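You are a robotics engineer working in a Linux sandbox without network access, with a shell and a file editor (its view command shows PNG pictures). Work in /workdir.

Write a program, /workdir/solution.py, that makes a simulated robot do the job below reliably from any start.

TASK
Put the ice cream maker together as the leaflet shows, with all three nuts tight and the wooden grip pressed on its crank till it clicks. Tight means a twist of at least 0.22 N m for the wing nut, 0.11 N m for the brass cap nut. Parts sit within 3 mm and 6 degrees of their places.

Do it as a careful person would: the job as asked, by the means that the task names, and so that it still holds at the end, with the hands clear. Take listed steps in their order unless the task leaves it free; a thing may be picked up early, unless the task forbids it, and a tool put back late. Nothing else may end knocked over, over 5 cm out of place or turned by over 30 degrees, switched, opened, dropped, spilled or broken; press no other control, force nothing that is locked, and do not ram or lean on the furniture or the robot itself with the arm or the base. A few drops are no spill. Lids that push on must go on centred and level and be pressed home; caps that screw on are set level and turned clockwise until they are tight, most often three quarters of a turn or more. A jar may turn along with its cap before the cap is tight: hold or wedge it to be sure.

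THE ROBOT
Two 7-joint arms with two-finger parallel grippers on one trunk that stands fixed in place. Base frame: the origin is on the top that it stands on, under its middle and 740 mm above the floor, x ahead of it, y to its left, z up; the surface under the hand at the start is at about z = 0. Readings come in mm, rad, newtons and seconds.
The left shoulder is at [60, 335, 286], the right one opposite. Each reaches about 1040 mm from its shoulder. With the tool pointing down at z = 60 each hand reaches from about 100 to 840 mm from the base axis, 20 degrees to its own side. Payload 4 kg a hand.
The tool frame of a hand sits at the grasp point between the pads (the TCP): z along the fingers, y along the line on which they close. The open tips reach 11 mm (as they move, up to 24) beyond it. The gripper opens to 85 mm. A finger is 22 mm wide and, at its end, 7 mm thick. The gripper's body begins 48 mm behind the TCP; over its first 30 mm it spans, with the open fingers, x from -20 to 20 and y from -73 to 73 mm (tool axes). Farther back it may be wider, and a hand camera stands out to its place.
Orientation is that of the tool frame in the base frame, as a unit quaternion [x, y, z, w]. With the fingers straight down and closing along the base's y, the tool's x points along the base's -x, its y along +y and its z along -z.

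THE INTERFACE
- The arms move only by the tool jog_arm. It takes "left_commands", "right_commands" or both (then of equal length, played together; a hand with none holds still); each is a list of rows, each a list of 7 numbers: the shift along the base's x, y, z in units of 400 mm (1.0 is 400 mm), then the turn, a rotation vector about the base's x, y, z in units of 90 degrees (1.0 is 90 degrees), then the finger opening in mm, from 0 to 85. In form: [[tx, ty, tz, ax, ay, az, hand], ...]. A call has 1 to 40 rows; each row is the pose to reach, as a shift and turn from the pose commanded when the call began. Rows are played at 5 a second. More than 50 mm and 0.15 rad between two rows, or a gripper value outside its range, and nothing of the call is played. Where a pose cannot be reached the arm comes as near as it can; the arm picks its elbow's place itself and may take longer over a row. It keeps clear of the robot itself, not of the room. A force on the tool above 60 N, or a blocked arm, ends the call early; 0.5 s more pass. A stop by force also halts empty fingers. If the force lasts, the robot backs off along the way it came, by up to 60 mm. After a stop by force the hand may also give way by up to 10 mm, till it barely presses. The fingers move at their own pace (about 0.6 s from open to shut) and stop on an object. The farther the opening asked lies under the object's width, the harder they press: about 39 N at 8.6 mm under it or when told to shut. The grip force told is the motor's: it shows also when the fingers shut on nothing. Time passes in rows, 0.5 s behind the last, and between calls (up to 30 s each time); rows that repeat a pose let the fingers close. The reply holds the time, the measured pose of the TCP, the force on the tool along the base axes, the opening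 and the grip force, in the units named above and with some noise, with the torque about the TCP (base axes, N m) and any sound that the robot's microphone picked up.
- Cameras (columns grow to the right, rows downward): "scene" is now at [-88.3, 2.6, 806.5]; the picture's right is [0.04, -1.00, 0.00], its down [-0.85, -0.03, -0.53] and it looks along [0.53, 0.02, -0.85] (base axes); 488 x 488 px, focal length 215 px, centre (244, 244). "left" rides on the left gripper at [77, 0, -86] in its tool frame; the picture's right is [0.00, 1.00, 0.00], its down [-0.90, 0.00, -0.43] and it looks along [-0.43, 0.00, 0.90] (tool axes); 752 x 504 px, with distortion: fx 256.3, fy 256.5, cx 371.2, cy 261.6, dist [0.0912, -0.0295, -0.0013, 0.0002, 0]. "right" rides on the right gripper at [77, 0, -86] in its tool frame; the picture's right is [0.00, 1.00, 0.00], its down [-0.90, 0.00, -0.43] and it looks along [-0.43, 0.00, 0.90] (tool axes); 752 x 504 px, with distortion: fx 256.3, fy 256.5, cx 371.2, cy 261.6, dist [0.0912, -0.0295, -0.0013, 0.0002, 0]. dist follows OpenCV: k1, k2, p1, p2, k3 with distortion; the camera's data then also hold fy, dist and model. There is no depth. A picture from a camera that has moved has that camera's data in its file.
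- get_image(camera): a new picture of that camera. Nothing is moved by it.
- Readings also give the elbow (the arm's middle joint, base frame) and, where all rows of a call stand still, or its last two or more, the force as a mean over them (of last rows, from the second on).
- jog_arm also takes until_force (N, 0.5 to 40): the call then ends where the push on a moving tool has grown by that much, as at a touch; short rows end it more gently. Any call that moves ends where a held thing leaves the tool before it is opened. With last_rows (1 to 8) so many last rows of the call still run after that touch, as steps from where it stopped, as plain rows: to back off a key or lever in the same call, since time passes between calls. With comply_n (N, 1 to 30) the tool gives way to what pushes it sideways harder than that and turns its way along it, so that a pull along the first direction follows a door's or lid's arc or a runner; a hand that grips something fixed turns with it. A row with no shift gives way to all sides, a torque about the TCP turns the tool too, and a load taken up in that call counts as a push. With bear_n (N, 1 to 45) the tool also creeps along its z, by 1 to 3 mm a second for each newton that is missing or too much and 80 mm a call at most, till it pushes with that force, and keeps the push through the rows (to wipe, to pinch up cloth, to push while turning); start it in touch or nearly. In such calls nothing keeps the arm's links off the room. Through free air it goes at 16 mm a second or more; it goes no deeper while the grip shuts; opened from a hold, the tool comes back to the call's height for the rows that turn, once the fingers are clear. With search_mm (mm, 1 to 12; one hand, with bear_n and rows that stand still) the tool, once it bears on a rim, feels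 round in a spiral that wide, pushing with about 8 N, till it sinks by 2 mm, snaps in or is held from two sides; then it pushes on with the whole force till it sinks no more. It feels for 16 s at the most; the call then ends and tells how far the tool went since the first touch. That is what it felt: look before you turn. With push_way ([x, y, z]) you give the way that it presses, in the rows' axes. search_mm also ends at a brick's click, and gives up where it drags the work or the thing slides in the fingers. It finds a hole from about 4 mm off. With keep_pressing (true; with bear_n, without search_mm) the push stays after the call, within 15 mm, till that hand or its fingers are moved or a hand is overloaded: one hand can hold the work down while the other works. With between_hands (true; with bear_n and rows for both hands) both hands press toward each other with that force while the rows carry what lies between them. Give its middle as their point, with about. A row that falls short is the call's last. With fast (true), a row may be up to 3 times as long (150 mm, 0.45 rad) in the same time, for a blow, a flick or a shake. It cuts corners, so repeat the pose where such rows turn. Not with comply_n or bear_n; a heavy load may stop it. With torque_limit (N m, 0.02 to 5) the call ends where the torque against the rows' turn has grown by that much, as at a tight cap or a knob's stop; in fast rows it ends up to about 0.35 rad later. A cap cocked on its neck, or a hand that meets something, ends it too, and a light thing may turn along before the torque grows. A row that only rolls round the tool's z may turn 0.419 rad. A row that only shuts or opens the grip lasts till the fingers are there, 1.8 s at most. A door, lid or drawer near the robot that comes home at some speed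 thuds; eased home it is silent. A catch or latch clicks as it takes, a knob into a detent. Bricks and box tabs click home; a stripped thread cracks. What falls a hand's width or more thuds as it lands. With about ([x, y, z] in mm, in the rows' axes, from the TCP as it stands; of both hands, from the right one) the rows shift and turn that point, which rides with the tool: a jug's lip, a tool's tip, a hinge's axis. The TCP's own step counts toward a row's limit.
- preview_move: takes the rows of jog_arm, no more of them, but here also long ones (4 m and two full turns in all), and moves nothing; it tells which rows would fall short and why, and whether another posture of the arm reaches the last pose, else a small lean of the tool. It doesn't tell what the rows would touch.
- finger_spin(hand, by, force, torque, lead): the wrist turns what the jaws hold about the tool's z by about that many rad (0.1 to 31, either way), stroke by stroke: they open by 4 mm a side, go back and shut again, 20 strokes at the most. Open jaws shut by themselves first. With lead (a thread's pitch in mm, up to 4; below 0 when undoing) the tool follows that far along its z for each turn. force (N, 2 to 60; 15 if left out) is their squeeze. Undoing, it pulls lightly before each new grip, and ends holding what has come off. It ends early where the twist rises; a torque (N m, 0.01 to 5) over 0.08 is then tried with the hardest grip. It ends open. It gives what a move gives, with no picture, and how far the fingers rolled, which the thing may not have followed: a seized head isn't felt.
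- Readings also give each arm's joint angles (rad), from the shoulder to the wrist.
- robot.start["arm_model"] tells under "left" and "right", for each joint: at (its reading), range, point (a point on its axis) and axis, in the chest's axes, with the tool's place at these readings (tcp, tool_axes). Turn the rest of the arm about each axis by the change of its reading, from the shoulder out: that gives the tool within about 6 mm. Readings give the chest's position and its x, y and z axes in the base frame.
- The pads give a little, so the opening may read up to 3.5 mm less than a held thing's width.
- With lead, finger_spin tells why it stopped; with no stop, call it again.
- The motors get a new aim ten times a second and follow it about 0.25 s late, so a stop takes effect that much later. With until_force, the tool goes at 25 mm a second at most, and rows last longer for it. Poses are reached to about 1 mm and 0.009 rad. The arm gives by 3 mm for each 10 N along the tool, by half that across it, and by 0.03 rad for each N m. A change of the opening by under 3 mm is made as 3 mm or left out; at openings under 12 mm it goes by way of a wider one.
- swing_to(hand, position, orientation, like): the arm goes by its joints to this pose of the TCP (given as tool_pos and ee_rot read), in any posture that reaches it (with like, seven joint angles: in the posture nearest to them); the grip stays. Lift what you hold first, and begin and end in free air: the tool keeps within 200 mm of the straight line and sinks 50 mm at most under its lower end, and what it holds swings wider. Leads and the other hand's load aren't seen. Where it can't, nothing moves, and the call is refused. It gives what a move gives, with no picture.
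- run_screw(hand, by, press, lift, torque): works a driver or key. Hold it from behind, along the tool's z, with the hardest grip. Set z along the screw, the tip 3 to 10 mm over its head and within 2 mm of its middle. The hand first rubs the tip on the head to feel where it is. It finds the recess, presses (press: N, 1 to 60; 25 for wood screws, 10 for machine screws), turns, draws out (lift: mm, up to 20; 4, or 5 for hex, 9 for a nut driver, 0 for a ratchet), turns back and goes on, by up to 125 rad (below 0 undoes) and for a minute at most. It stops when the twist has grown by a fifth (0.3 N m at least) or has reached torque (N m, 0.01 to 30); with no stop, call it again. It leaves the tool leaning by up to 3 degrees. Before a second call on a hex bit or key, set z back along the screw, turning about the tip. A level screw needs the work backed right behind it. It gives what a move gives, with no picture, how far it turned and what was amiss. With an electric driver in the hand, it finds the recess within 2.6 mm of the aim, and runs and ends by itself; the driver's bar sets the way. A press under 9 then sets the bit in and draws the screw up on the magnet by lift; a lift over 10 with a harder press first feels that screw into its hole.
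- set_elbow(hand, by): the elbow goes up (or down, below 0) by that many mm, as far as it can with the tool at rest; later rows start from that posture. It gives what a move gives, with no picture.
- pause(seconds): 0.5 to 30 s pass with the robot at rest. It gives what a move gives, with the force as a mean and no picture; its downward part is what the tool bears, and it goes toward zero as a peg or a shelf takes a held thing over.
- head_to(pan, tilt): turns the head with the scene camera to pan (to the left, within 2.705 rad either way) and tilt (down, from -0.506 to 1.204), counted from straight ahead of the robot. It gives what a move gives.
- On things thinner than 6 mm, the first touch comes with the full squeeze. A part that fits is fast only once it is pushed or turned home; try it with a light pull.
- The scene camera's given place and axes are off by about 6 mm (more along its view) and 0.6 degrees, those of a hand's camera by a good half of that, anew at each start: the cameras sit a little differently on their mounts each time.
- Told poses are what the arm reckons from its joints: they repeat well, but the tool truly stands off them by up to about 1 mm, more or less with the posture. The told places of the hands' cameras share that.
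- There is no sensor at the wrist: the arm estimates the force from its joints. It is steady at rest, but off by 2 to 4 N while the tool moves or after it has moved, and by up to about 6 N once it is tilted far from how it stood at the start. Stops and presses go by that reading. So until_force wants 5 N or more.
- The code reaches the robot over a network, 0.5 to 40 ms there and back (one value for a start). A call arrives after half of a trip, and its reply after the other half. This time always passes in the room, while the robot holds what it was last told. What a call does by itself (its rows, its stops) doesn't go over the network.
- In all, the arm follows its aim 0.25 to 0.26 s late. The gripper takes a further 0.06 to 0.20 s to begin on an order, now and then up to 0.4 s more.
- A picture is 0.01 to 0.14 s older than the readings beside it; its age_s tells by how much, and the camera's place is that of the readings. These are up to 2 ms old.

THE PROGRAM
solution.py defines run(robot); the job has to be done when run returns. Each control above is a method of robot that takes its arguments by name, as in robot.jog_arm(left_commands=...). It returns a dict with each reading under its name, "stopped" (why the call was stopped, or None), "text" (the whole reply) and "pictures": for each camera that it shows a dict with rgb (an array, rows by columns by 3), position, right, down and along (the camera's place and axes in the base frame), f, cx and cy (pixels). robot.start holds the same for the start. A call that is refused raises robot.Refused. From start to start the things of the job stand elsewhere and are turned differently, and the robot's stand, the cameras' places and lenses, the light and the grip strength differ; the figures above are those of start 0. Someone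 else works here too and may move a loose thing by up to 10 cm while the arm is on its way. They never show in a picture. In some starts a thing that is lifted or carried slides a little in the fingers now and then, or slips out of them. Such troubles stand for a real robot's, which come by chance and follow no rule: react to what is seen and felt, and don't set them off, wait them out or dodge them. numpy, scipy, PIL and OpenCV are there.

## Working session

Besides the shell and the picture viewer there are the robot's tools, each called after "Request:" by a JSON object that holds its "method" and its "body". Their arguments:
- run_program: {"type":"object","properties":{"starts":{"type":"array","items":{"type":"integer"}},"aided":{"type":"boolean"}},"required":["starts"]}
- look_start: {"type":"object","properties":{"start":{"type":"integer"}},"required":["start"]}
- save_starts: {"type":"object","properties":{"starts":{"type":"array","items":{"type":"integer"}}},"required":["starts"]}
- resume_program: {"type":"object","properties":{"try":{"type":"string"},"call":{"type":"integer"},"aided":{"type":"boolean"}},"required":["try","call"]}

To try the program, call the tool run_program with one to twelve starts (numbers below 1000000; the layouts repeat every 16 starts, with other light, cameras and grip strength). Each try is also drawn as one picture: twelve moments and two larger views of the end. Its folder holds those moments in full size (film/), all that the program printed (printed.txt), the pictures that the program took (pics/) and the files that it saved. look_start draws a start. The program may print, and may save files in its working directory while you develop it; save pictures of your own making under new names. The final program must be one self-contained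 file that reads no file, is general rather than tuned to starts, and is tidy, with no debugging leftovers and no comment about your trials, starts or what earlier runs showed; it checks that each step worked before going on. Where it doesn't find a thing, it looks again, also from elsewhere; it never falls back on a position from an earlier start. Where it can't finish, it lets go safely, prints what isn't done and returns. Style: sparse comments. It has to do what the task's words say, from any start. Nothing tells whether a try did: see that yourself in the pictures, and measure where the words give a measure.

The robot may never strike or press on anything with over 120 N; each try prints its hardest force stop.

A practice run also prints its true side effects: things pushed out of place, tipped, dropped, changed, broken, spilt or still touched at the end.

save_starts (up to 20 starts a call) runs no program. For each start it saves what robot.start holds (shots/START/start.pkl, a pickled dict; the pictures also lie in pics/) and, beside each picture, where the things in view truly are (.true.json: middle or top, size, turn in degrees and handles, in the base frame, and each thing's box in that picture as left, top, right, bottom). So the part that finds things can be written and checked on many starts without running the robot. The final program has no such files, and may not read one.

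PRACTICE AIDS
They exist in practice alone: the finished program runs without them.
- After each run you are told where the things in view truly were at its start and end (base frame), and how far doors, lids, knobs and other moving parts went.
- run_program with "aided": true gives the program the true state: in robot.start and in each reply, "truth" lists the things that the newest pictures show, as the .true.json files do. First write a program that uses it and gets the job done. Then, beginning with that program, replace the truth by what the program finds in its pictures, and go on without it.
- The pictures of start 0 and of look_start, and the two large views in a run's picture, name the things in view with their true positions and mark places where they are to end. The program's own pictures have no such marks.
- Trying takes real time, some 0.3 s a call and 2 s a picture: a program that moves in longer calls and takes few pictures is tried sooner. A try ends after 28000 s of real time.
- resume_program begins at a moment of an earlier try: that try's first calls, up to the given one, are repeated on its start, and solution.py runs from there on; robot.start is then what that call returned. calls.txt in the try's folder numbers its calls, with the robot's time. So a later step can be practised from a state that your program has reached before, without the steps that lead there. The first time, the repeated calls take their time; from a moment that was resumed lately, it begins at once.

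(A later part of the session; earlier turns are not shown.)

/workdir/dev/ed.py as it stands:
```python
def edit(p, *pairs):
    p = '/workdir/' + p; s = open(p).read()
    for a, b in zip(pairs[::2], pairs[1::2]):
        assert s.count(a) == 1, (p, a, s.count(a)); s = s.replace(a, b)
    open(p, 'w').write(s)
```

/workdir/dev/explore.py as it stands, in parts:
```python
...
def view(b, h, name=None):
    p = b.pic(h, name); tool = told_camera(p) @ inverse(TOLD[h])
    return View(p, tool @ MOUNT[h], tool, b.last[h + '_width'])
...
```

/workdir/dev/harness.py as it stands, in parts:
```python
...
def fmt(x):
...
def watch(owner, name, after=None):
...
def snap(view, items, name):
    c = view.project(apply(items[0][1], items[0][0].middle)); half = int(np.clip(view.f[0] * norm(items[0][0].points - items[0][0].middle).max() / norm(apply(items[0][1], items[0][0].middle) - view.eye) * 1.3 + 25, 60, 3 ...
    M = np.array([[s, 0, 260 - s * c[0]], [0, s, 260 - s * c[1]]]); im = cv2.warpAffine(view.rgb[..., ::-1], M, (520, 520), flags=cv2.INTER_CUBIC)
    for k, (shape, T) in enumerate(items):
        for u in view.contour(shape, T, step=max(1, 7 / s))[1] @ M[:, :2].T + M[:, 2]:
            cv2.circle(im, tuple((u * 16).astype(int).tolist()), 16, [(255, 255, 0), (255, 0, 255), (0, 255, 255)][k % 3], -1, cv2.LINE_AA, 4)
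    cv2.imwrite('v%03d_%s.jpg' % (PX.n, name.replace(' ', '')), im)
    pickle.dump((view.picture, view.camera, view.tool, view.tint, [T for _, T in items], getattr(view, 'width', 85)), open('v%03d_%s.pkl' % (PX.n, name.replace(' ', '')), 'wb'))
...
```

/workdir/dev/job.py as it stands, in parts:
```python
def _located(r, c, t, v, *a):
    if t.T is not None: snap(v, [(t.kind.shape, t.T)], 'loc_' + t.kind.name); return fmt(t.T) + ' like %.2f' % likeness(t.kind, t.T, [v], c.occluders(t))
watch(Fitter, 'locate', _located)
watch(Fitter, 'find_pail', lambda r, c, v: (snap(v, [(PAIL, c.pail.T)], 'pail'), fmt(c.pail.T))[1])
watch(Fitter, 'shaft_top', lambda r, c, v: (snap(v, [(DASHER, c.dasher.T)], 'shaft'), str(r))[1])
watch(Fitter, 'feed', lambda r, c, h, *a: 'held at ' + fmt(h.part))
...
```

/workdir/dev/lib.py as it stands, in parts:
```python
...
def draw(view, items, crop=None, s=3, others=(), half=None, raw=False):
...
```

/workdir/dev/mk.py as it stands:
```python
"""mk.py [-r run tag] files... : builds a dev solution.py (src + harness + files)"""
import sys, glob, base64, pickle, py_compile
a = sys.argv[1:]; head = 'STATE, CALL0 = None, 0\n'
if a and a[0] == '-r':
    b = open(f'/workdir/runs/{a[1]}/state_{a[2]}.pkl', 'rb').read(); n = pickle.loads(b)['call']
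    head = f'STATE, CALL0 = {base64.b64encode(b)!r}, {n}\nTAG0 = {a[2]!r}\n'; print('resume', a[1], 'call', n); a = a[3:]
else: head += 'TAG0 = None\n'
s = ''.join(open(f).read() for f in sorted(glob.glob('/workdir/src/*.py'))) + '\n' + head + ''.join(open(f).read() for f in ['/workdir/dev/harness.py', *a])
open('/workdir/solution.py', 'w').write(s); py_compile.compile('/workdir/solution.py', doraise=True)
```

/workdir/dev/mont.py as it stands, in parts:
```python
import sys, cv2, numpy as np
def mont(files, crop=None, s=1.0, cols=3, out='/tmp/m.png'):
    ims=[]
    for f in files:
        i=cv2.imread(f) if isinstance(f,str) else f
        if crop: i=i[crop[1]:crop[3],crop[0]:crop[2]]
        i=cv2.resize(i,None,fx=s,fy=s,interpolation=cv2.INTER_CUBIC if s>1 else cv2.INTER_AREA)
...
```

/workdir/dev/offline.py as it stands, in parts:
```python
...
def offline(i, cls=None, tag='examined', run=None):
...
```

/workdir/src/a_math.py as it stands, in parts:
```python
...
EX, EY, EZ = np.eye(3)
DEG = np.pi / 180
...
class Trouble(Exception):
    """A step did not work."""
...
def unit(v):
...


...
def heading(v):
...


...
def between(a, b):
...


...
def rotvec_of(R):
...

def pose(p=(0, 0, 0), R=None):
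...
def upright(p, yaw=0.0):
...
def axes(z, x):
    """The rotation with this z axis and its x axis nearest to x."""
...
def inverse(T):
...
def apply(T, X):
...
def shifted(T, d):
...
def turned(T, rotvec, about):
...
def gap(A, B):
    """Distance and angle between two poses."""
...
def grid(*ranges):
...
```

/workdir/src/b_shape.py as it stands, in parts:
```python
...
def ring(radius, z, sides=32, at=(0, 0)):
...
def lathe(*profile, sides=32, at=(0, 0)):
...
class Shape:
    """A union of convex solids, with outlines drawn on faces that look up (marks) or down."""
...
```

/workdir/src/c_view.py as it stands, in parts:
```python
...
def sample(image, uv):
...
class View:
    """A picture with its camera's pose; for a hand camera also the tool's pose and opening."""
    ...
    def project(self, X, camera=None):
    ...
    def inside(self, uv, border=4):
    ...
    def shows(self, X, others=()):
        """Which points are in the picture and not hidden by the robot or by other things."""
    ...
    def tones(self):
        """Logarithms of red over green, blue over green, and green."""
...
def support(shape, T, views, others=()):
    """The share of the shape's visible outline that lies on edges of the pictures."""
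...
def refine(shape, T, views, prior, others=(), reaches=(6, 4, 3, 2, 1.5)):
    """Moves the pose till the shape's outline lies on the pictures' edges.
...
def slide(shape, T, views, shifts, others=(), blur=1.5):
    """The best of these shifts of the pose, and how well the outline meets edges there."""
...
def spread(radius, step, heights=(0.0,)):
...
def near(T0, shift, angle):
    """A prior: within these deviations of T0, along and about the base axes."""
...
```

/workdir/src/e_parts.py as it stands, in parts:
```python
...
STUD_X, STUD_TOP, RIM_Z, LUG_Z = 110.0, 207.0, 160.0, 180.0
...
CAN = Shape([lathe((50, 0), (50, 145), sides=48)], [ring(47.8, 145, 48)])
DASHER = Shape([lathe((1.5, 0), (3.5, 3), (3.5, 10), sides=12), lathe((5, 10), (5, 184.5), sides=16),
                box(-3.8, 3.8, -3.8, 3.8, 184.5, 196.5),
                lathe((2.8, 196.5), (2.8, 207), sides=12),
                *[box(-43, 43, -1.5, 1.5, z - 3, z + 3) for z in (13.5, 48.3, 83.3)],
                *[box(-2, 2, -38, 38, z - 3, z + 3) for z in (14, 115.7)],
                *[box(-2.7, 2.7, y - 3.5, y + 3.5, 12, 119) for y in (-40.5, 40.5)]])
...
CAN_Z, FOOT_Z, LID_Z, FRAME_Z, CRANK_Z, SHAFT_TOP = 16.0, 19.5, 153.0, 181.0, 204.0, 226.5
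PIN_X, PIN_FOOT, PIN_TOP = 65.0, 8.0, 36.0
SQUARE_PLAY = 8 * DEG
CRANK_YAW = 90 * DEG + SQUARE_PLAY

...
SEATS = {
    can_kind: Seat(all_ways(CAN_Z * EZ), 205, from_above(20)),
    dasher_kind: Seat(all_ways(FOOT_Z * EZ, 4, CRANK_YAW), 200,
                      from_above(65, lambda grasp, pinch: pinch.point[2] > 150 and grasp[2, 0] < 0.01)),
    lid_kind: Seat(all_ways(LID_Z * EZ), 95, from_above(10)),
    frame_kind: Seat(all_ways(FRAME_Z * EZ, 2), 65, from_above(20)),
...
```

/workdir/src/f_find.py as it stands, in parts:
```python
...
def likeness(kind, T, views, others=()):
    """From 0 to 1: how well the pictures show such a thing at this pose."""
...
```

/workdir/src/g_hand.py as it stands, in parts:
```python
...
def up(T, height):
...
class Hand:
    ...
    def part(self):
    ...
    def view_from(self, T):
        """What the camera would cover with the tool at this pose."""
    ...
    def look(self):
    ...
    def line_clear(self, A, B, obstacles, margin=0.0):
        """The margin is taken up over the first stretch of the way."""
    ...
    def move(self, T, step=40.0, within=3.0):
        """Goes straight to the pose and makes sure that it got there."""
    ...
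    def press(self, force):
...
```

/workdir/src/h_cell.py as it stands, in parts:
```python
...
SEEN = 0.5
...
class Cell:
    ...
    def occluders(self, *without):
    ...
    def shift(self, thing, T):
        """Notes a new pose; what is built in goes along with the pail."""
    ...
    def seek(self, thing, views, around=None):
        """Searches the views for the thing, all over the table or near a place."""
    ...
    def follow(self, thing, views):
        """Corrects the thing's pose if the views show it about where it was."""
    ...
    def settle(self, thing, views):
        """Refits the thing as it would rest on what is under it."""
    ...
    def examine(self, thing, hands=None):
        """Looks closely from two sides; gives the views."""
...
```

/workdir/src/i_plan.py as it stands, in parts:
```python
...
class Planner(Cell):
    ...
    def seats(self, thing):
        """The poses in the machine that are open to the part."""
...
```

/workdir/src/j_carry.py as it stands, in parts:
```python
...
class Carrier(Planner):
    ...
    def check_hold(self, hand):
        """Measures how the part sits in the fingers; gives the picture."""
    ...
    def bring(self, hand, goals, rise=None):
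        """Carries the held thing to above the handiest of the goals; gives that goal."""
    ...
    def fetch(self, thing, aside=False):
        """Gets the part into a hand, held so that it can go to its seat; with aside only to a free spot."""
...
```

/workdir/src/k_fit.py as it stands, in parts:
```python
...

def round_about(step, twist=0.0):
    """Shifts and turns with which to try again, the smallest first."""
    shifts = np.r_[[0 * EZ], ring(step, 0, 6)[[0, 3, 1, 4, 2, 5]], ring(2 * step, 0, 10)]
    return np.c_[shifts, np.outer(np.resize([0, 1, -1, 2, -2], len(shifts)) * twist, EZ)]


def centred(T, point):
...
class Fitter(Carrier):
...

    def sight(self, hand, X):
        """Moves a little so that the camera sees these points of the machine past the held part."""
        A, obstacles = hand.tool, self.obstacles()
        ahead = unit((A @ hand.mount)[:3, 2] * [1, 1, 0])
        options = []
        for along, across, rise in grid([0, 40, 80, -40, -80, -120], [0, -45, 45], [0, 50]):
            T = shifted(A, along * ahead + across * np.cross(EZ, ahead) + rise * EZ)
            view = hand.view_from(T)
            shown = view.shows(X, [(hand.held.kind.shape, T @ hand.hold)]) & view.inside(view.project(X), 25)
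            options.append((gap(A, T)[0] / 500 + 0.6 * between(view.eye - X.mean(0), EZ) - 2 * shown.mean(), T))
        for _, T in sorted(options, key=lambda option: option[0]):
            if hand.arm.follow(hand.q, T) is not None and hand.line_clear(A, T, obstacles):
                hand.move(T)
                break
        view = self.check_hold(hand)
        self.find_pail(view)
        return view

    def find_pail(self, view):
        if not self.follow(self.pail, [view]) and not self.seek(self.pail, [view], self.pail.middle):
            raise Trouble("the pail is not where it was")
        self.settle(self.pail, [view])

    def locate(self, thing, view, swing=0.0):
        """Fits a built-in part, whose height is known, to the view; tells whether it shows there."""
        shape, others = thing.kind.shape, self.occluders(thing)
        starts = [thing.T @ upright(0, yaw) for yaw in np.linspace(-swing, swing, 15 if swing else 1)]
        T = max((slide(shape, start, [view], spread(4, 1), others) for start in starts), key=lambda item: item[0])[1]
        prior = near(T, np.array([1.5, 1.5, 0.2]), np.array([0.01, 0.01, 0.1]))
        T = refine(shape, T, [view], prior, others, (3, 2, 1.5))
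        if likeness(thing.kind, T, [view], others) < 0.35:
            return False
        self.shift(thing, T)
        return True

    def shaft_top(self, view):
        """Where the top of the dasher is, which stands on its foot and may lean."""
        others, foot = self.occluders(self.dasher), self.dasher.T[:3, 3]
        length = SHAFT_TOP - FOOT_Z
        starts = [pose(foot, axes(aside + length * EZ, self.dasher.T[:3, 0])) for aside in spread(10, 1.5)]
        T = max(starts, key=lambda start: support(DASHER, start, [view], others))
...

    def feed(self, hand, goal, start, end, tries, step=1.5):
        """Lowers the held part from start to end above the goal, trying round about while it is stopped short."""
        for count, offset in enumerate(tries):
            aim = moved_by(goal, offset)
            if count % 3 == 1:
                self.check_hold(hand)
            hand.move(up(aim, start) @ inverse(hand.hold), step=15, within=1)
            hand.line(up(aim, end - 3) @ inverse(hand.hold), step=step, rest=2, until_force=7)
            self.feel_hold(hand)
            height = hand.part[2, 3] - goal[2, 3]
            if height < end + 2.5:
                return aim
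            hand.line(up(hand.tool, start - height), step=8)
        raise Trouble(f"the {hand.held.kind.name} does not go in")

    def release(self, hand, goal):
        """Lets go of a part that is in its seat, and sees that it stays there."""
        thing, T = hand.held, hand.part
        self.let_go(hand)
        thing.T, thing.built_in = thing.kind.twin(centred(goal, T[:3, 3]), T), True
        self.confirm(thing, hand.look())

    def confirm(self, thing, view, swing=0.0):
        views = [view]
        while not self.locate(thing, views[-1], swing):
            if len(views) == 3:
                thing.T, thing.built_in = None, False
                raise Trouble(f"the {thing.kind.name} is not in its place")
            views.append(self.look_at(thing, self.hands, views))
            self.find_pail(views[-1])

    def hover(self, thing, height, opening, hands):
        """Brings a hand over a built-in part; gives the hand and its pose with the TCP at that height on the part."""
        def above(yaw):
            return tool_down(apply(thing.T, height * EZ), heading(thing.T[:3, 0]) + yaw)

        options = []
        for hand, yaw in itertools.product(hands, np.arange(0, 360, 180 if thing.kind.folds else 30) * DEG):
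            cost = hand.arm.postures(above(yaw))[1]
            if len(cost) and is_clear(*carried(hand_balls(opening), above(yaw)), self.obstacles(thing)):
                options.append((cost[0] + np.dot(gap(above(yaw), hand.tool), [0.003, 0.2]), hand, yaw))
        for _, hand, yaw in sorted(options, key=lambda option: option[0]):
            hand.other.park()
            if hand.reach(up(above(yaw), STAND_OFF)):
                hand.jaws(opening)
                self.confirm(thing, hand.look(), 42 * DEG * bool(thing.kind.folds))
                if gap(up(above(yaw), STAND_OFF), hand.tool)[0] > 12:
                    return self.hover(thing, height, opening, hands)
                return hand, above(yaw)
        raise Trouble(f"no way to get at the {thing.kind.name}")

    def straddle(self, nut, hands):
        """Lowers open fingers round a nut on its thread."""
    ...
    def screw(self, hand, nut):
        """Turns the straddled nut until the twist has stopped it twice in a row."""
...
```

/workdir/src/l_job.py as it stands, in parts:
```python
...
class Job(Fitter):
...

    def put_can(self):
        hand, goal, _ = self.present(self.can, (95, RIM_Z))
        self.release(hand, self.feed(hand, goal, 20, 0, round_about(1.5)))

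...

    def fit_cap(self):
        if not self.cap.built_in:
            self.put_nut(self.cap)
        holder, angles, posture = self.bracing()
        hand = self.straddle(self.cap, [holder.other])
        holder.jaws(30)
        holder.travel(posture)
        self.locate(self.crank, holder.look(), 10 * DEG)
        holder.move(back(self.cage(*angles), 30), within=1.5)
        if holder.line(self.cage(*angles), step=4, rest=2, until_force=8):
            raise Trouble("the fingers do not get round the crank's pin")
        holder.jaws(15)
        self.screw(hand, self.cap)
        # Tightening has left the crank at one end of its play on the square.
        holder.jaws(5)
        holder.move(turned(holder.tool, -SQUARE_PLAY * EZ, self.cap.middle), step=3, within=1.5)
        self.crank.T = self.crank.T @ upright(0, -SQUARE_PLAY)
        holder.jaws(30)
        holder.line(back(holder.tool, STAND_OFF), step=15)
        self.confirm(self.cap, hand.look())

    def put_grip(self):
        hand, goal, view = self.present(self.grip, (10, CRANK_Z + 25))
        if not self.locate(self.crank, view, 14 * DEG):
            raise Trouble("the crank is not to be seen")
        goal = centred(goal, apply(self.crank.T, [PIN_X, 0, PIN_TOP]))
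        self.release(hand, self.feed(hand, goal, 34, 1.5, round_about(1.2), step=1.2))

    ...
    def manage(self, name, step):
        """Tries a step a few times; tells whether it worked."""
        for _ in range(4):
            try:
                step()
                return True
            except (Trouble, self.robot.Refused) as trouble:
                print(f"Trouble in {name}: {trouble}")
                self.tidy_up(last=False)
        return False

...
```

View /tmp/m.png

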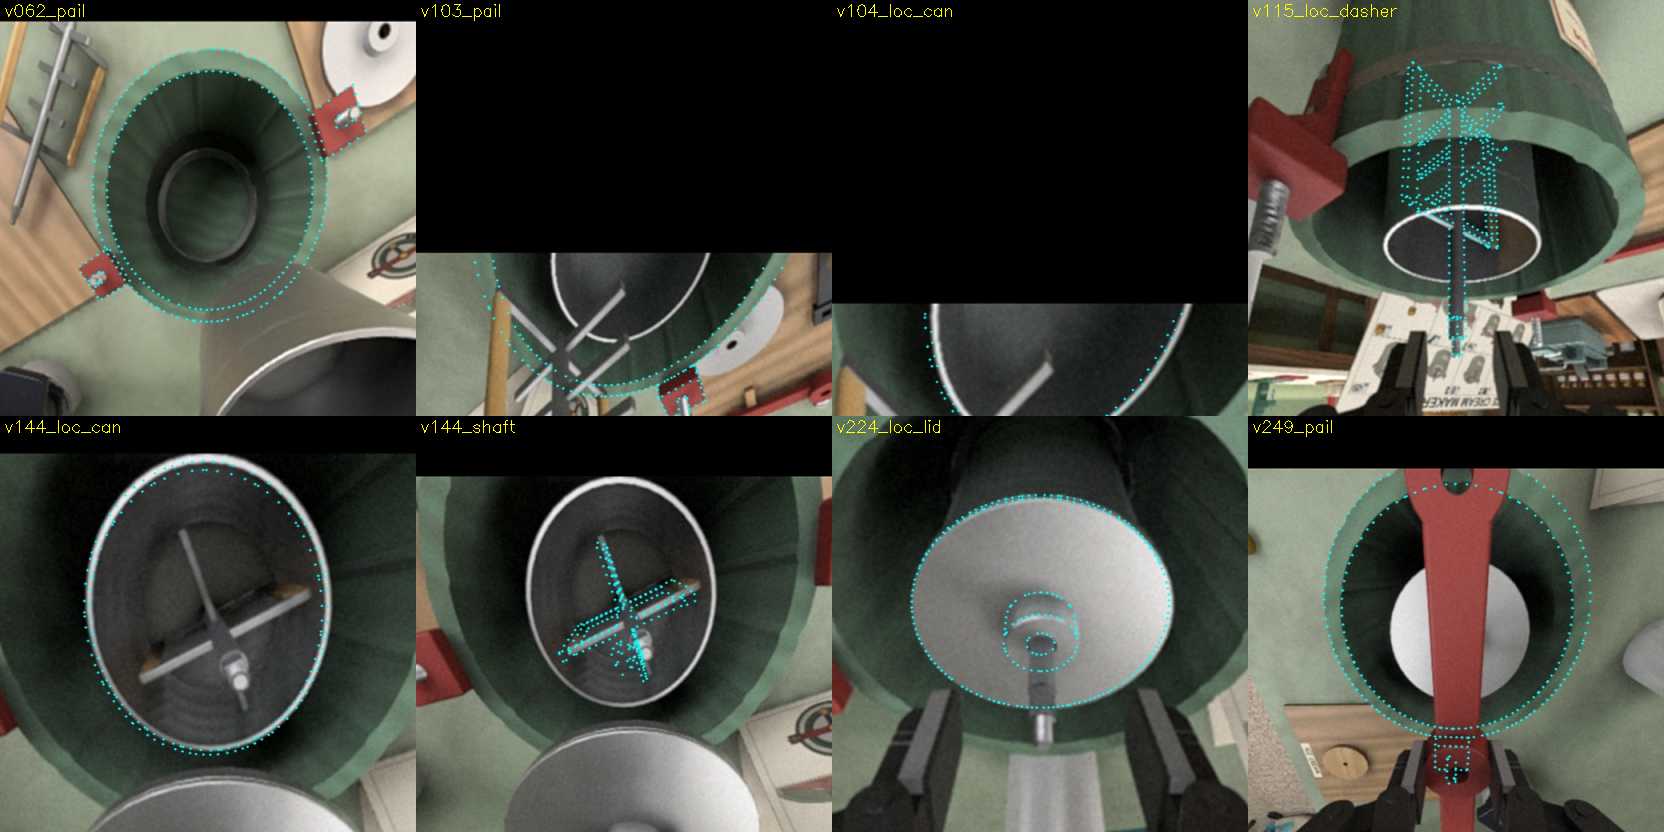

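```bash
cd /workdir && cat dev/lib.py | head -60; for r in 021 022 023 028 031 035 036; do echo $r $(ls runs/${r}_start26/*.pkl | xargs -n1 basename | tr '\n' ' '); done
```

```text
import glob, pickle, json, sys, os, time
for _f in sorted(glob.glob('/workdir/src/*.py')):
    exec(compile(open(_f).read(), _f, 'exec'))
sys.path.insert(0, '/workdir/dev')
from mont import mont
np.set_printoptions(precision=2, suppress=True, linewidth=200)

def draw(view, items, crop=None, s=3, others=(), half=None, raw=False):
    if crop is None and half:
        c = view.project(apply(items[0][1], (items[0][0].points.max(0)+items[0][0].points.min(0))/2)); crop = [int(c[0]-half), int(c[1]-half), int(c[0]+half), int(c[1]+half)]
    if crop is None: crop = [0, 0, *view.size]
    M = np.array([[s, 0, -s*crop[0]+(s-1)/2], [0, s, -s*crop[1]+(s-1)/2]], float)
    im = cv2.warpAffine(view.rgb[..., ::-1], M, (int(s*(crop[2]-crop[0])), int(s*(crop[3]-crop[1]))), flags=cv2.INTER_CUBIC)
    if raw: return im
    for k, (shape, T) in enumerate(items):
        X, uv, n = view.contour(shape, T, others, step=max(1.0, 5/s))
        for u in uv @ M[:, :2].T + M[:, 2]:
            cv2.circle(im, tuple((u*16).astype(int).tolist()), 14, [(255,255,0),(255,0,255),(0,255,255),(0,0,255)][k%4], -1, cv2.LINE_AA, 4)
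    return im

_m = {}
def loadv(run, name, hand=None):
    z = pickle.load(open(f'/workdir/runs/{run}/{name}.pkl', 'rb')); p = z['pic']; r = z['read']
    cam = told_camera(p)
    h = hand or min(HANDS, key=lambda h: norm(cam[:3, 3] - r[h + '_tool_pos']))
    if (run, h) not in _m:
        vs = []
        for f in sorted(glob.glob(f'/workdir/runs/{run}/pics/*_{h}.png'))[:5]:
            q = json.load(open(f[:-3] + 'json')); q['rgb'] = cv2.imread(f)[..., ::-1].copy(); vs.append(View(q, np.eye(4)))
        _m[run, h] = finger_mount(vs)
    tool = cam @ inverse(pose([76.8, 0, -86.5 if h == 'left' else -86.95], axes([-0.4305, 0, 0.9025], EY)))
    return View(p, tool @ _m[run, h], tool, r[h + '_width'])
def free(T0): return near(T0, 30, 1)
def flat(T): return np.r_[T[:2, 2] / 0.002]
def each_solid(shape, T, views, its=(4, 3, 2, 1.5, 1.5)):
    """Fit shift and scale per solid to check dimensions."""
    for i, so in enumerate(shape.solids):
        c = (so.max(0) + so.min(0)) / 2; x = np.r_[0, 0, 0, 0, 0, 0.]; half = (so.max(0) - so.min(0)) / 2
        rest = [(Shape([s for j, s in enumerate(shape.solids) if j != i]), T)] if len(shape.solids) > 1 else []
        for reach in its:
            sh = Shape([c + x[:3] + (so - c) * (1 + x[3:] / half)]); seen = []
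            for v in views:
                X, uv, n = v.contour(sh, T, rest, step=1.5)
                if len(X) < 3: continue
                s = np.arange(-reach, reach + .01, .125); e = v.edge(uv[:, None] + s[:, None] * n[:, None], n[:, None]); k = e.argmax(1)
                ok = (k > 0) & (k < len(s) - 1) & (e.max(1) > 0.015)
                seen.append((v, ((apply(inverse(T), X) - c - x[:3]) / (1 + x[3:] / half))[ok], (uv + s[k][:, None] * n)[ok], n[ok]))
            x = least_squares(lambda x: np.concatenate([np.sum((v.project(apply(T, c + x[:3] + X * (1 + x[3:] / half))) - uv) * n, 1) for v, X, uv, n in seen] + [x * .1]), x, loss='cauchy', f_scale=.5).x
            x[3:] = np.maximum(x[3:], -0.8 * half)
        print(i, 'lo', c + x[:3] - half - x[3:], 'hi', c + x[:3] + half + x[3:], ' was', c - half, c + half)

def circle(T, views, r, z, at=(0, 0), others=(), its=(5, 3, 2, 1.5), tag='', fixz=False):
    x = np.array([at[0], at[1], z, r], float); a = np.arange(90) * 4 * DEG; u = np.c_[np.cos(a), np.sin(a), 0 * a]
    for reach in its:
        seen = []
        for v in views:
            X = apply(T, x[:3] + x[3] * u); uv = v.project(X); n = unit(np.roll(uv, 1, 0) - np.roll(uv, -1, 0))[:, ::-1] * [1, -1]
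            s = np.arange(-reach, reach + .01, .125); e = v.edge(uv[:, None] + s[:, None] * n[:, None], n[:, None]); k = e.argmax(1)
            ok = (k > 0) & (k < len(s) - 1) & (e.max(1) > 0.012) & v.shows(X, others)
            seen.append((v, u[ok], (uv + s[k][:, None] * n)[ok], n[ok]))
021 state_can.pkl state_dasher.pkl state_lid.pkl state_lid_held.pkl v034_pail.pkl v037_pail.pkl v041_can.pkl v046_can.pkl v055_can.pkl v055_pin_can.pkl v061_hold_can.pkl v069_hold_can.pkl v069_pin_pail.pkl v081_dasher.pkl v086_dasher.pkl v095_dasher.pkl v095_pin_dasher.pkl v101_hold_dasher.pkl v107_hold_dasher.pkl v107_pin_pail.pkl v121_lid.pkl v125_lid.pkl v131_lid.pkl v131_pin_lid.pkl v137_hold_lid.pkl v143_hold_lid.pkl v143_pin_pail.pkl v143_shaft.pkl v162_after.pkl
022 state_frame_down.pkl state_frame_held.pkl v170_frame.pkl v173_frame.pkl v177_frame.pkl v177_pin_frame.pkl v183_hold_frame.pkl v188_hold_frame.pkl v188_pin_pail.pkl v188_shaft.pkl
023 state_frame.pkl state_nut_held.pkl v212_wingnut.pkl v215_wingnut.pkl v219_pin_wingnut.pkl v219_wingnut.pkl v223_pin_wingnut.pkl v223_wingnut.pkl v227_pin_wingnut.pkl v227_wingnut.pkl v233_hold_wingnut.pkl v237_hold_wingnut.pkl v247_wingnut.pkl v252_wingnut.pkl v259_pin_wingnut.pkl v259_wingnut.pkl v266_hold_wingnut.pkl v272_hold_wingnut.pkl v282_wingnut.pkl v285_wingnut.pkl v289_pin_wingnut.pkl v289_wingnut.pkl v295_hold_wingnut.pkl
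028 state_crank_down.pkl state_crank_held.pkl v434_crank.pkl v438_crank.pkl v442_crank.pkl v442_pin_crank.pkl v448_hold_crank.pkl v455_hold_crank.pkl v455_pin_pail.pkl v455_shaft.pkl v461_above.pkl v466_down.pkl
031 state_cap_on.pkl state_cap_on0.pkl v480_capnut.pkl v484_capnut.pkl v488_capnut.pkl v488_pin_capnut.pkl v494_hold_capnut.pkl v501_hold_capnut.pkl v501_pin_pail.pkl v511_brace.pkl v515_brace2.pkl
035 state_grip_down.pkl state_grip_held.pkl v545_capside.pkl v552_capside.pkl v558_grip.pkl v563_grip.pkl v567_grip.pkl v567_pin_grip.pkl v573_hold_grip.pkl v577_hold_grip.pkl v587_grip.pkl v590_grip.pkl v597_grip.pkl v597_pin_grip.pkl v603_hold_grip.pkl v606_hold_grip.pkl v616_grip.pkl v619_grip.pkl v623_grip.pkl v623_pin_grip.pkl v630_hold_grip.pkl v637_crank.pkl v637_hold_grip.pkl v637_pin_pail.pkl v643_above.pkl v648_down.pkl
036 state_grip_down.pkl state_grip_pressed.pkl v637_crank.pkl v637_hold_grip.pkl v637_pin_pail.pkl v641_above.pkl v646_down.pkl v660_down.pkl
```

```bash
cd /workdir && cat > /tmp/t1.py <<'EOF'
exec(open('/workdir/dev/offline.py').read())
def vl(run, name):
    z = pickle.load(open(glob.glob(f'/workdir/runs/{run}_start26/{name}*.pkl')[0], 'rb'))
    return View(z[0], z[1], z[2], z[5] if len(z) > 5 else 30, (), z[3]), z[4]
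ims = []
for run, name in [('021', 'v143_shaft'), ('037', 'v144_shaft'), ('022', 'v188_shaft'), ('037', 'v250_loc_lid'), ('028', 'v455_shaft'), ('031', 'v501_pin_pail'), ('036', 'v637_crank'), ('037', 'v224_loc_lid')]:
    v, Ts = vl(run, name)
    c = v.project(np.array([310, -170, 220.]))
    im = draw(v, [], crop=[int(c[0]-50), int(c[1]-50), int(c[0]+50), int(c[1]+50)], s=4, raw=True)
    print(run, name, v.eye - [310, -170, 226])
    ims.append(im)
cv2.imwrite('/tmp/m.png', np.vstack([np.hstack(ims[:4]), np.hstack(ims[4:])]))
EOF
python3 /tmp/t1.py
```

```text
021 v143_shaft [  1.1   -0.96 196.51]
037 v144_shaft [ 11.38   4.73 133.97]
022 v188_shaft [-171.48  108.45  180.57]
037 v250_loc_lid [ 36.16 -35.34 127.89]
028 v455_shaft [  1.93  -2.43 139.28]
031 v501_pin_pail [  4.87   2.94 142.71]
036 v637_crank [ 47.19  44.52 173.72]
037 v224_loc_lid [97.87 56.64 86.43]
```

View /tmp/m.png

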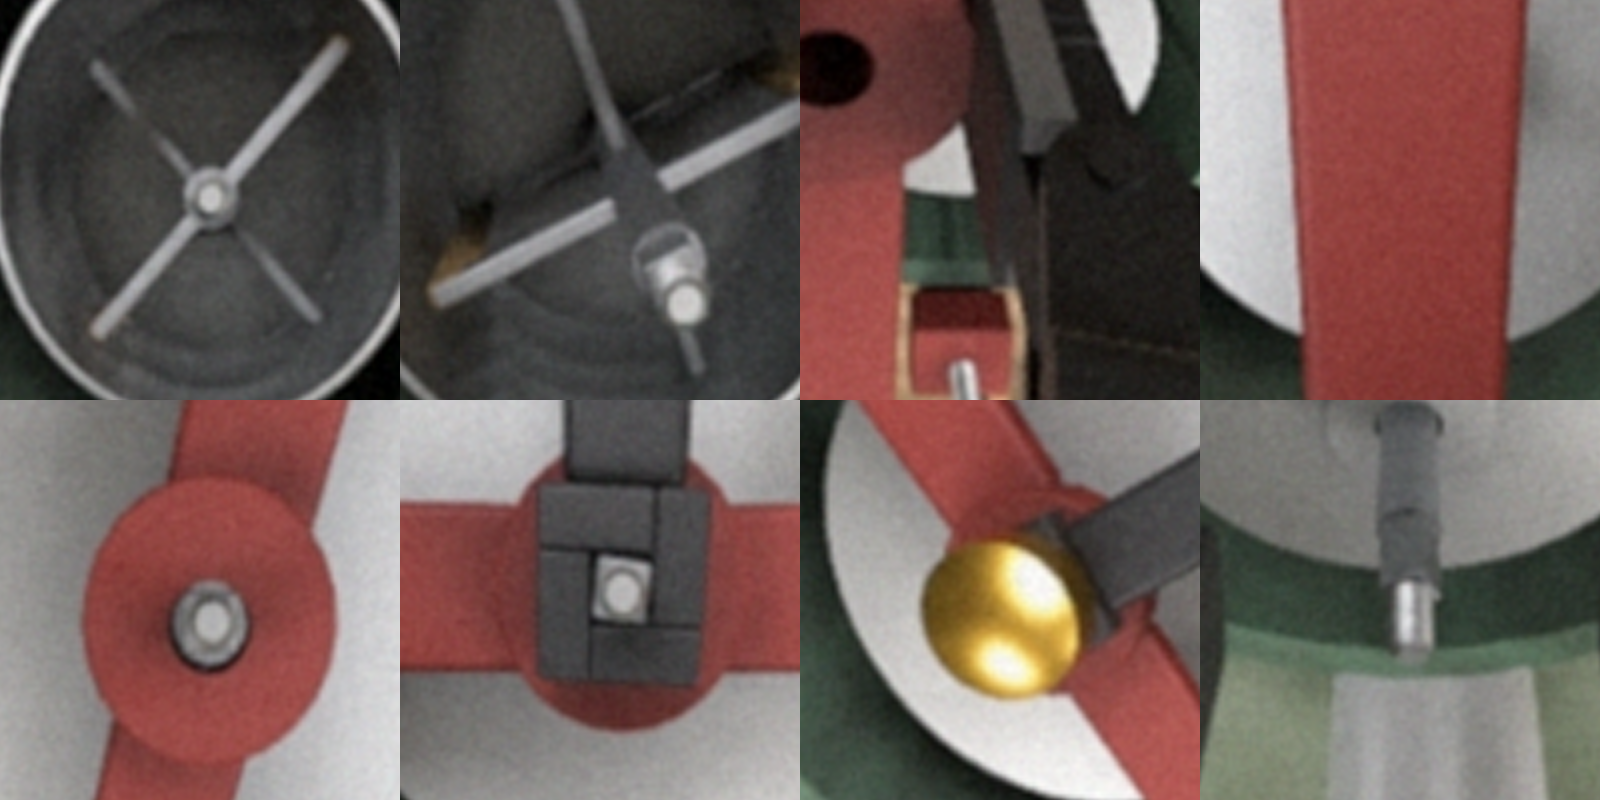

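```bash
cd /workdir && for r in 024 025 026; do echo $r $(ls runs/${r}_start26/*.pkl | xargs -n1 basename | tr '\n' ' '); done; cat > /tmp/t1.py <<'EOF'
exec(open('/workdir/dev/offline.py').read())
def vl(run, name):
    z = pickle.load(open(glob.glob(f'/workdir/runs/{run}_start26/{name}*.pkl')[0], 'rb'))
    return View(z[0], z[1], z[2], z[5] if len(z) > 5 else 30, (), z[3]), z[4]
def pin_top(view, point, radius, within):
    places, ways = point + spread(within, 0.3), ring(1, 0, 16)
    inner, outer = (sample(view.tones[..., 2], view.project(places[:, None] + r * ways)).mean(1) for r in (radius - 0.8, radius + 0.6))
    s = 1.5 * inner - outer * 0.8
    return places[s.argmax()], (inner - outer)[s.argmax()]
ims = []
for run, name, P, r, w in [('021', 'v143_shaft', [310,-170,226.5], 2.8, 18), ('037', 'v144_shaft', [310,-170,226.5], 2.8, 18), ('028', 'v455_shaft', [310,-170,226.5], 2.8, 3), ('031', 'v501_pin_pail', [310,-170,226.5], 2.8, 3), ('036', 'v637_crank', [356,-124,240], 3, 15),
    ('024', 'v*_pin_pail', [387.8,-247.8,207], 4, 3), ('024', 'v*_pin_pail', [232.2,-92.2,207], 4, 3), ('037', 'v062_pail', [232.2,-92.2,207], 4, 3)]:
    v, Ts = vl(run, name); P = np.array(P, float)
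    Q, s = pin_top(v, P, r, w)
    c = v.project(Q)
    im = draw(v, [(Shape([lathe((r, -0.1), (r, 0))]), pose(Q))], crop=[int(c[0]-25), int(c[1]-25), int(c[0]+25), int(c[1]+25)], s=8)
    print(run, name, v.eye - P, Q, s)
    ims.append(im)
cv2.imwrite('/tmp/m.png', np.vstack([np.hstack(ims[:4]), np.hstack(ims[4:])]))
c = offline(26, run='/workdir/runs/037_start26', tag='s1')
for run, name in [('037', 'v069_loc_can'), ('037', 'v104_loc_can'), ('037', 'v115_loc_dasher'), ('037', 'v144_loc_can'), ('021', 'v143_shaft')]:
    v, Ts = vl(run, name); T = upright([310, -170, 16.])
    RIM = Shape([lathe((50, 144.9), (50, 145), sides=48)], [ring(47.8, 145, 48)])
    for sh in (CAN, RIM):
        s, U = slide(sh, T, [v], spread(5, 0.5), c.occluders(c.can), 0.7)
        V = refine(sh, U, [v], near(U, np.array([1, 1, 0.1]), np.array([0.002, 0.002, 0.03])), c.occluders(c.can), (2, 1.5))
        print(name, '%.2f' % s, U[:3, 3], V[:3, 3], '%.2f' % support(sh, V, [v], c.occluders(c.can)))
EOF
python3 /tmp/t1.py
```

```text
024 state_nut_on.pkl v301_hold_wingnut.pkl v301_pin_pail.pkl v305_above.pkl v310_down.pkl v317_turned.pkl
025 state_nut_stop.pkl
026 state_nut_6.pkl state_nut_7.pkl state_nut_stop.pkl
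021 v143_shaft [  1.1   -0.96 196.01] [ 312.4 -169.4  226.5] 0.2985077
037 v144_shaft [ 11.38   4.73 133.47] [ 306.7 -183.2  226.5] 0.4655428
028 v455_shaft [  1.93  -2.43 138.78] [ 312.7 -168.8  226.5] 0.3756914
031 v501_pin_pail [  4.87   2.94 142.21] [ 313.  -169.4  226.5] 0.564486
036 v637_crank [  1.19  -1.48 159.72] [ 362.9 -126.1  240. ] 0.61194277
024 v*_pin_pail [  4.05  -3.02 147.12] [ 389.3 -247.5  207. ] 0.82071495
024 v*_pin_pail [ 159.65 -158.62  147.12] [234.  -89.8 207. ] 0.008532524
037 v062_pail [ 74.68 -71.76 304.47] [234. -94. 207.] 0.21650314
v069_loc_can 0.85 [ 308.5 -169.5   16. ] [ 308.8  -169.45   15.99] 0.97
v069_loc_can 0.90 [ 309.  -169.5   16. ] [ 308.94 -169.44   15.99] 0.97
v104_loc_can 0.73 [ 310.5 -171.    16. ] [ 309.95 -170.74   16.  ] 0.82
v104_loc_can 0.75 [ 309. -170.   16.] [ 309.54 -170.32   16.  ] 0.84
v115_loc_dasher 0.82 [ 310.5 -171.    16. ] [ 310.27 -170.83   15.99] 0.91
v115_loc_dasher 0.85 [ 310.5 -171.5   16. ] [ 310.3  -171.1    15.99] 0.93
v144_loc_can 0.89 [ 309.5 -170.5   16. ] [ 309.28 -170.34   15.97] 0.96
v144_loc_can 0.91 [ 309.5 -170.5   16. ] [ 309.28 -170.33   15.96] 0.97
v143_shaft 0.89 [ 311. -171.   16.] [ 310.75 -170.81   16.  ] 0.95
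v143_shaft 0.90 [ 311.  -170.5   16. ] [ 310.75 -170.72   16.  ] 0.96
```

View /tmp/m.png

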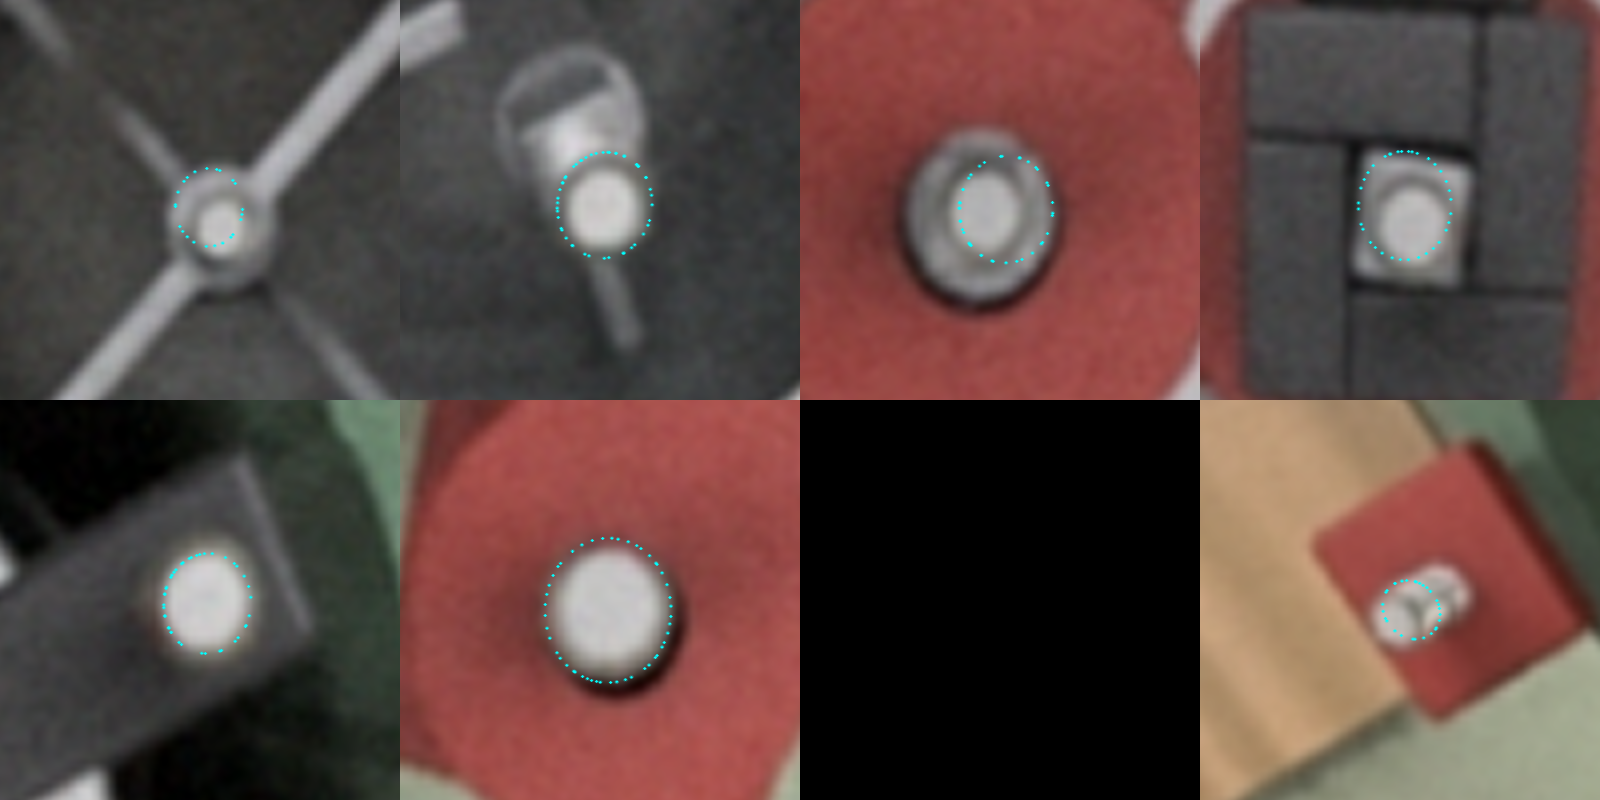

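```bash
cd /workdir && cat > /tmp/e.py <<'EOF'
exec(open('dev/ed.py').read())
s = open('src/k_fit.py').read()
a, b = s.index('    def sight(self, hand, X):'), s.index('    def feed(self')
new = '''    def sight(self, hand, X):
        """Moves so that the camera looks down on these points of the machine past the held part."""
        A, obstacles = hand.tool, self.obstacles()
        camera = A @ hand.mount
        ahead, over = unit(camera[:3, 2] * [1, 1, 0]), (X.mean(0) - camera[:3, 3]) * [1, 1, 0]
        options = []
        for along, across, rise in grid([0, 35, -35, -75, -130, -200, -280], [0, -45, 45, -75, 75], [0, 50]):
            T = shifted(A, over + along * ahead + across * np.cross(EZ, ahead) + rise * EZ)
            view = hand.view_from(T)
            shown = view.shows(X, [(hand.held.kind.shape, T @ hand.hold)]) & view.inside(view.project(X), 25)
            options.append((gap(A, T)[0] / 1000 + between(view.eye - X.mean(0), EZ) - 3 * shown.mean(), T))
        for _, T in sorted(options, key=lambda option: option[0]):
            if hand.arm.follow(hand.q, T) is not None and hand.line_clear(A, T, obstacles):
                hand.move(T)
                break
        view = self.check_hold(hand)
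        self.find_pail(view)
        return view

    def find_pail(self, view):
        if not self.follow(self.pail, [view]) and not self.seek(self.pail, [view], self.pail.middle):
            raise Trouble("the pail is not where it was")
        self.settle(self.pail, [view])
        if self.frame.built_in and self.locate(self.frame, view):
            seen = self.frame.T
            self.shift(self.pail, upright(seen[:3, 3] * [1, 1, 0], heading(seen[:3, 0])))
            self.frame.T = seen

    def locate(self, thing, view):
        """Fits a built-in part, whose height is known, to the view; tells whether it shows there."""
        shape, others = thing.kind.shape, self.occluders(thing)
        starts = thing.T @ PLAY.get(thing.kind, [np.eye(4)])
        T = max((slide(shape, start, [view], spread(4, 0.6), others, 0.7) for start in starts), key=lambda fit: fit[0])[1]
        T = refine(shape, T, [view], near(T, np.array([1, 1, 0.1]), np.array([0.003, 0.003, 0.04])), others, (2, 1.5))
        if support(shape, T, [view], others) < SEEN:
            return False
        self.shift(thing, T)
        return True

    def present(self, thing, marks):
        """Brings the part over its seat and looks at the marks, which are counted from under the seat.

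        Gives the hand, the seat and the view.
        """
        hand, rise = self.fetch(thing), SEATS[thing.kind].rise
        for _ in range(3):
            before = self.pail.T
            goal = self.bring(hand, self.seats(thing), rise)
            view = self.sight(hand, apply(centred(before, goal[:3, 3]), marks))
            far, angle = gap(before, self.pail.T)
            if far + STUD_X * angle < 12:
                goal = self.pail.T @ inverse(before) @ goal
                hand.move(up(goal, rise) @ inverse(hand.hold))
                return hand, goal, view
        raise Trouble("the pail does not stay in its place")

'''
s = s[:a] + new + s[b:]
open('src/k_fit.py', 'w').write(s)
edit('src/k_fit.py',
'''def round_about(''', '''LUG_MARKS = np.r_[grid([-124, -100, 100, 124], [-16, 16], [LUG_Z]), grid([-STUD_X, STUD_X], [-4, 4], [STUD_TOP])]
PAIL_MARKS = np.r_[LUG_MARKS, ring(100, RIM_Z, 16)]


def swings(most, step):
    return [upright(0, yaw * DEG) for yaw in range(-most, most + 1, step)]


# How far a built-in part can be turned from its noted pose.
PLAY = {dasher_kind: [pose(R=axes(aside + (SHAFT_TOP - FOOT_Z) * EZ, EX)) for aside in spread(16, 4)],
        frame_kind: swings(8, 1), wing_kind: swings(42, 6), crank_kind: swings(16, 2)}


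def pin_top(view, point, radius, within):
    """The middle of a pin's bright round end, which lies near the point and at its height."""
    places, ways = point + spread(within, 0.25), ring(1, 0, 16)
    light = np.exp(view.tones[..., 2])
    inner, outer = (sample(light, view.project(places[:, None] + r * ways)).mean(1) for r in (radius - 0.6, radius + 0.6))
    return places[np.argmax(inner - 0.4 * outer)]


def round_about(''',
'''    def confirm(self, thing, view, swing=0.0):
        views = [view]
        while not self.locate(thing, views[-1], swing):''', '''    def confirm(self, thing, view):
        views = [view]
        while not self.locate(thing, views[-1]):''',
'''self.confirm(thing, hand.look(), 42 * DEG * bool(thing.kind.folds))''', '''self.confirm(thing, hand.look())''')
edit('src/e_parts.py', 'PIN_X, PIN_FOOT, PIN_TOP = 65.0, 8.0, 36.0\n', 'PIN_X, PIN_FOOT, PIN_TOP = 65.0, 8.0, 36.0\nSTUD_END, SHAFT_END, PIN_END = 3.2, 2.0, 2.7\n')
s = open('src/l_job.py').read()
a, b = s.index('    def put_can(self):'), s.index('    def fit_cap(self):')
new = '''    def shaft_top(self, view, within):
        return pin_top(view, apply(self.pail.T, SHAFT_TOP * EZ), SHAFT_END, within)

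    def put_can(self):
        hand, goal, _ = self.present(self.can, PAIL_MARKS)
        self.release(hand, self.feed(hand, goal, 20, 0, round_about(1.5)))

    def put_dasher(self):
        hand, goal, view = self.present(self.dasher, PAIL_MARKS)
        self.locate(self.can, view)
        goal = centred(goal, self.can.middle)
        self.feed(hand, goal, 145, 115, round_about(2.5), step=3)
        self.feed(hand, goal, 115, 20, round_about(1.5)[:1], step=5)
        self.release(hand, self.feed(hand, goal, 18, 0, round_about(1.5)))

    def put_lid(self):
        hand, goal, view = self.present(self.lid, np.r_[ring(15, SHAFT_TOP, 8), ring(55, RIM_Z, 12)])
        self.locate(self.can, view)
        self.feed(hand, centred(goal, self.shaft_top(view, 19)), 80, 48, round_about(1.5), step=2)
        goal = centred(goal, self.can.middle)
        self.feed(hand, goal, 14, 2, round_about(1.2))
        hand.press(18)
        if hand.part[2, 3] > LID_Z + 2:
            raise Trouble("the lid does not go home")
        self.release(hand, goal)
        self.dasher.T = upright(centred(self.dasher.T, self.lid.middle)[:3, 3], heading(self.dasher.T[:3, 0]))

    def put_frame(self):
        hand, goal, view = self.present(self.frame, LUG_MARKS)
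        self.locate(self.lid, view)
        self.feed(hand, centred(goal, self.lid.middle), 52, 41, round_about(1.5))
        self.release(hand, self.feed(hand, goal, 39, 0, round_about(0.8, 0.3 * DEG)))

    def put_nut(self, nut):
        top, radius = (STUD_TOP, STUD_END) if nut.kind is wing_kind else (SHAFT_TOP, SHAFT_END)
        hand, goal, view = self.present(nut, ring(20, top, 12))
        goal = centred(goal, pin_top(view, np.r_[goal[:2, 3], top], radius, 4))
        self.release(hand, self.feed(hand, goal, 11, 0, round_about(1.0), step=1))

    def fit_wing_nut(self, nut):
        if not nut.built_in:
            self.put_nut(nut)
        hand = self.straddle(nut, self.hands)
        self.screw(hand, nut)
        self.confirm(nut, hand.look())

    def put_crank(self):
        hand, goal, view = self.present(self.crank, ring(20, CRANK_Z, 12))
        goal = centred(goal, self.shaft_top(view, 4))
        self.feed(hand, self.feed(hand, goal, 28, 19, round_about(1.2)), 16, 0, round_about(0.6, 11 * DEG))
        hand.move(turned(hand.tool, rotvec_of(goal @ inverse(hand.part)) * EZ, hand.part[:3, 3]), within=1)
        self.release(hand, goal)

'''
s = s[:a] + new + s[b:]
open('src/l_job.py', 'w').write(s)
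edit('src/l_job.py', 'self.locate(self.crank, holder.look(), 10 * DEG)', 'self.locate(self.crank, holder.look())',
'''        hand, goal, view = self.present(self.grip, (10, CRANK_Z + 25))
        if not self.locate(self.crank, view, 14 * DEG):
            raise Trouble("the crank is not to be seen")
        goal = centred(goal, apply(self.crank.T, [PIN_X, 0, PIN_TOP]))
''', '''        hand, goal, view = self.present(self.grip, ring(25, CRANK_Z + PIN_TOP, 12))
        if not self.locate(self.crank, view):
            raise Trouble("the crank is not to be seen")
        goal = centred(goal, pin_top(view, apply(self.crank.T, [PIN_X, 0, PIN_TOP]), PIN_END, 3))
''',
'''        for _ in range(4):
            try:
                step()
''', '''        for attempt in range(4):
            try:
                if attempt and self.pail.T is not None:
                    self.find_pail(self.examine(self.pail)[-1])
                step()
''')
edit('dev/job.py', "return fmt(t.T) + ' like %.2f' % likeness(t.kind, t.T, [v], c.occluders(t))", "return fmt(t.T) + ' sup %.2f like %.2f' % (support(t.kind.shape, t.T, [v], c.occluders(t)), likeness(t.kind, t.T, [v], c.occluders(t)))",
"watch(Fitter, 'shaft_top', lambda r, c, v: (snap(v, [(DASHER, c.dasher.T)], 'shaft'), str(r))[1])",
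"watch(globals(), 'pin_top', lambda r, v, p, radius, w: (snap(v, [(Shape([lathe((radius + 1.5, -0.1), (radius + 1.5, 0))]), pose(r))], 'pin'), '%s from %s eye %s' % (r, r - p, v.eye - r))[1])")
EOF
python3 /tmp/e.py && python3 dev/mk.py dev/job.py
```

```text
(no output)
```

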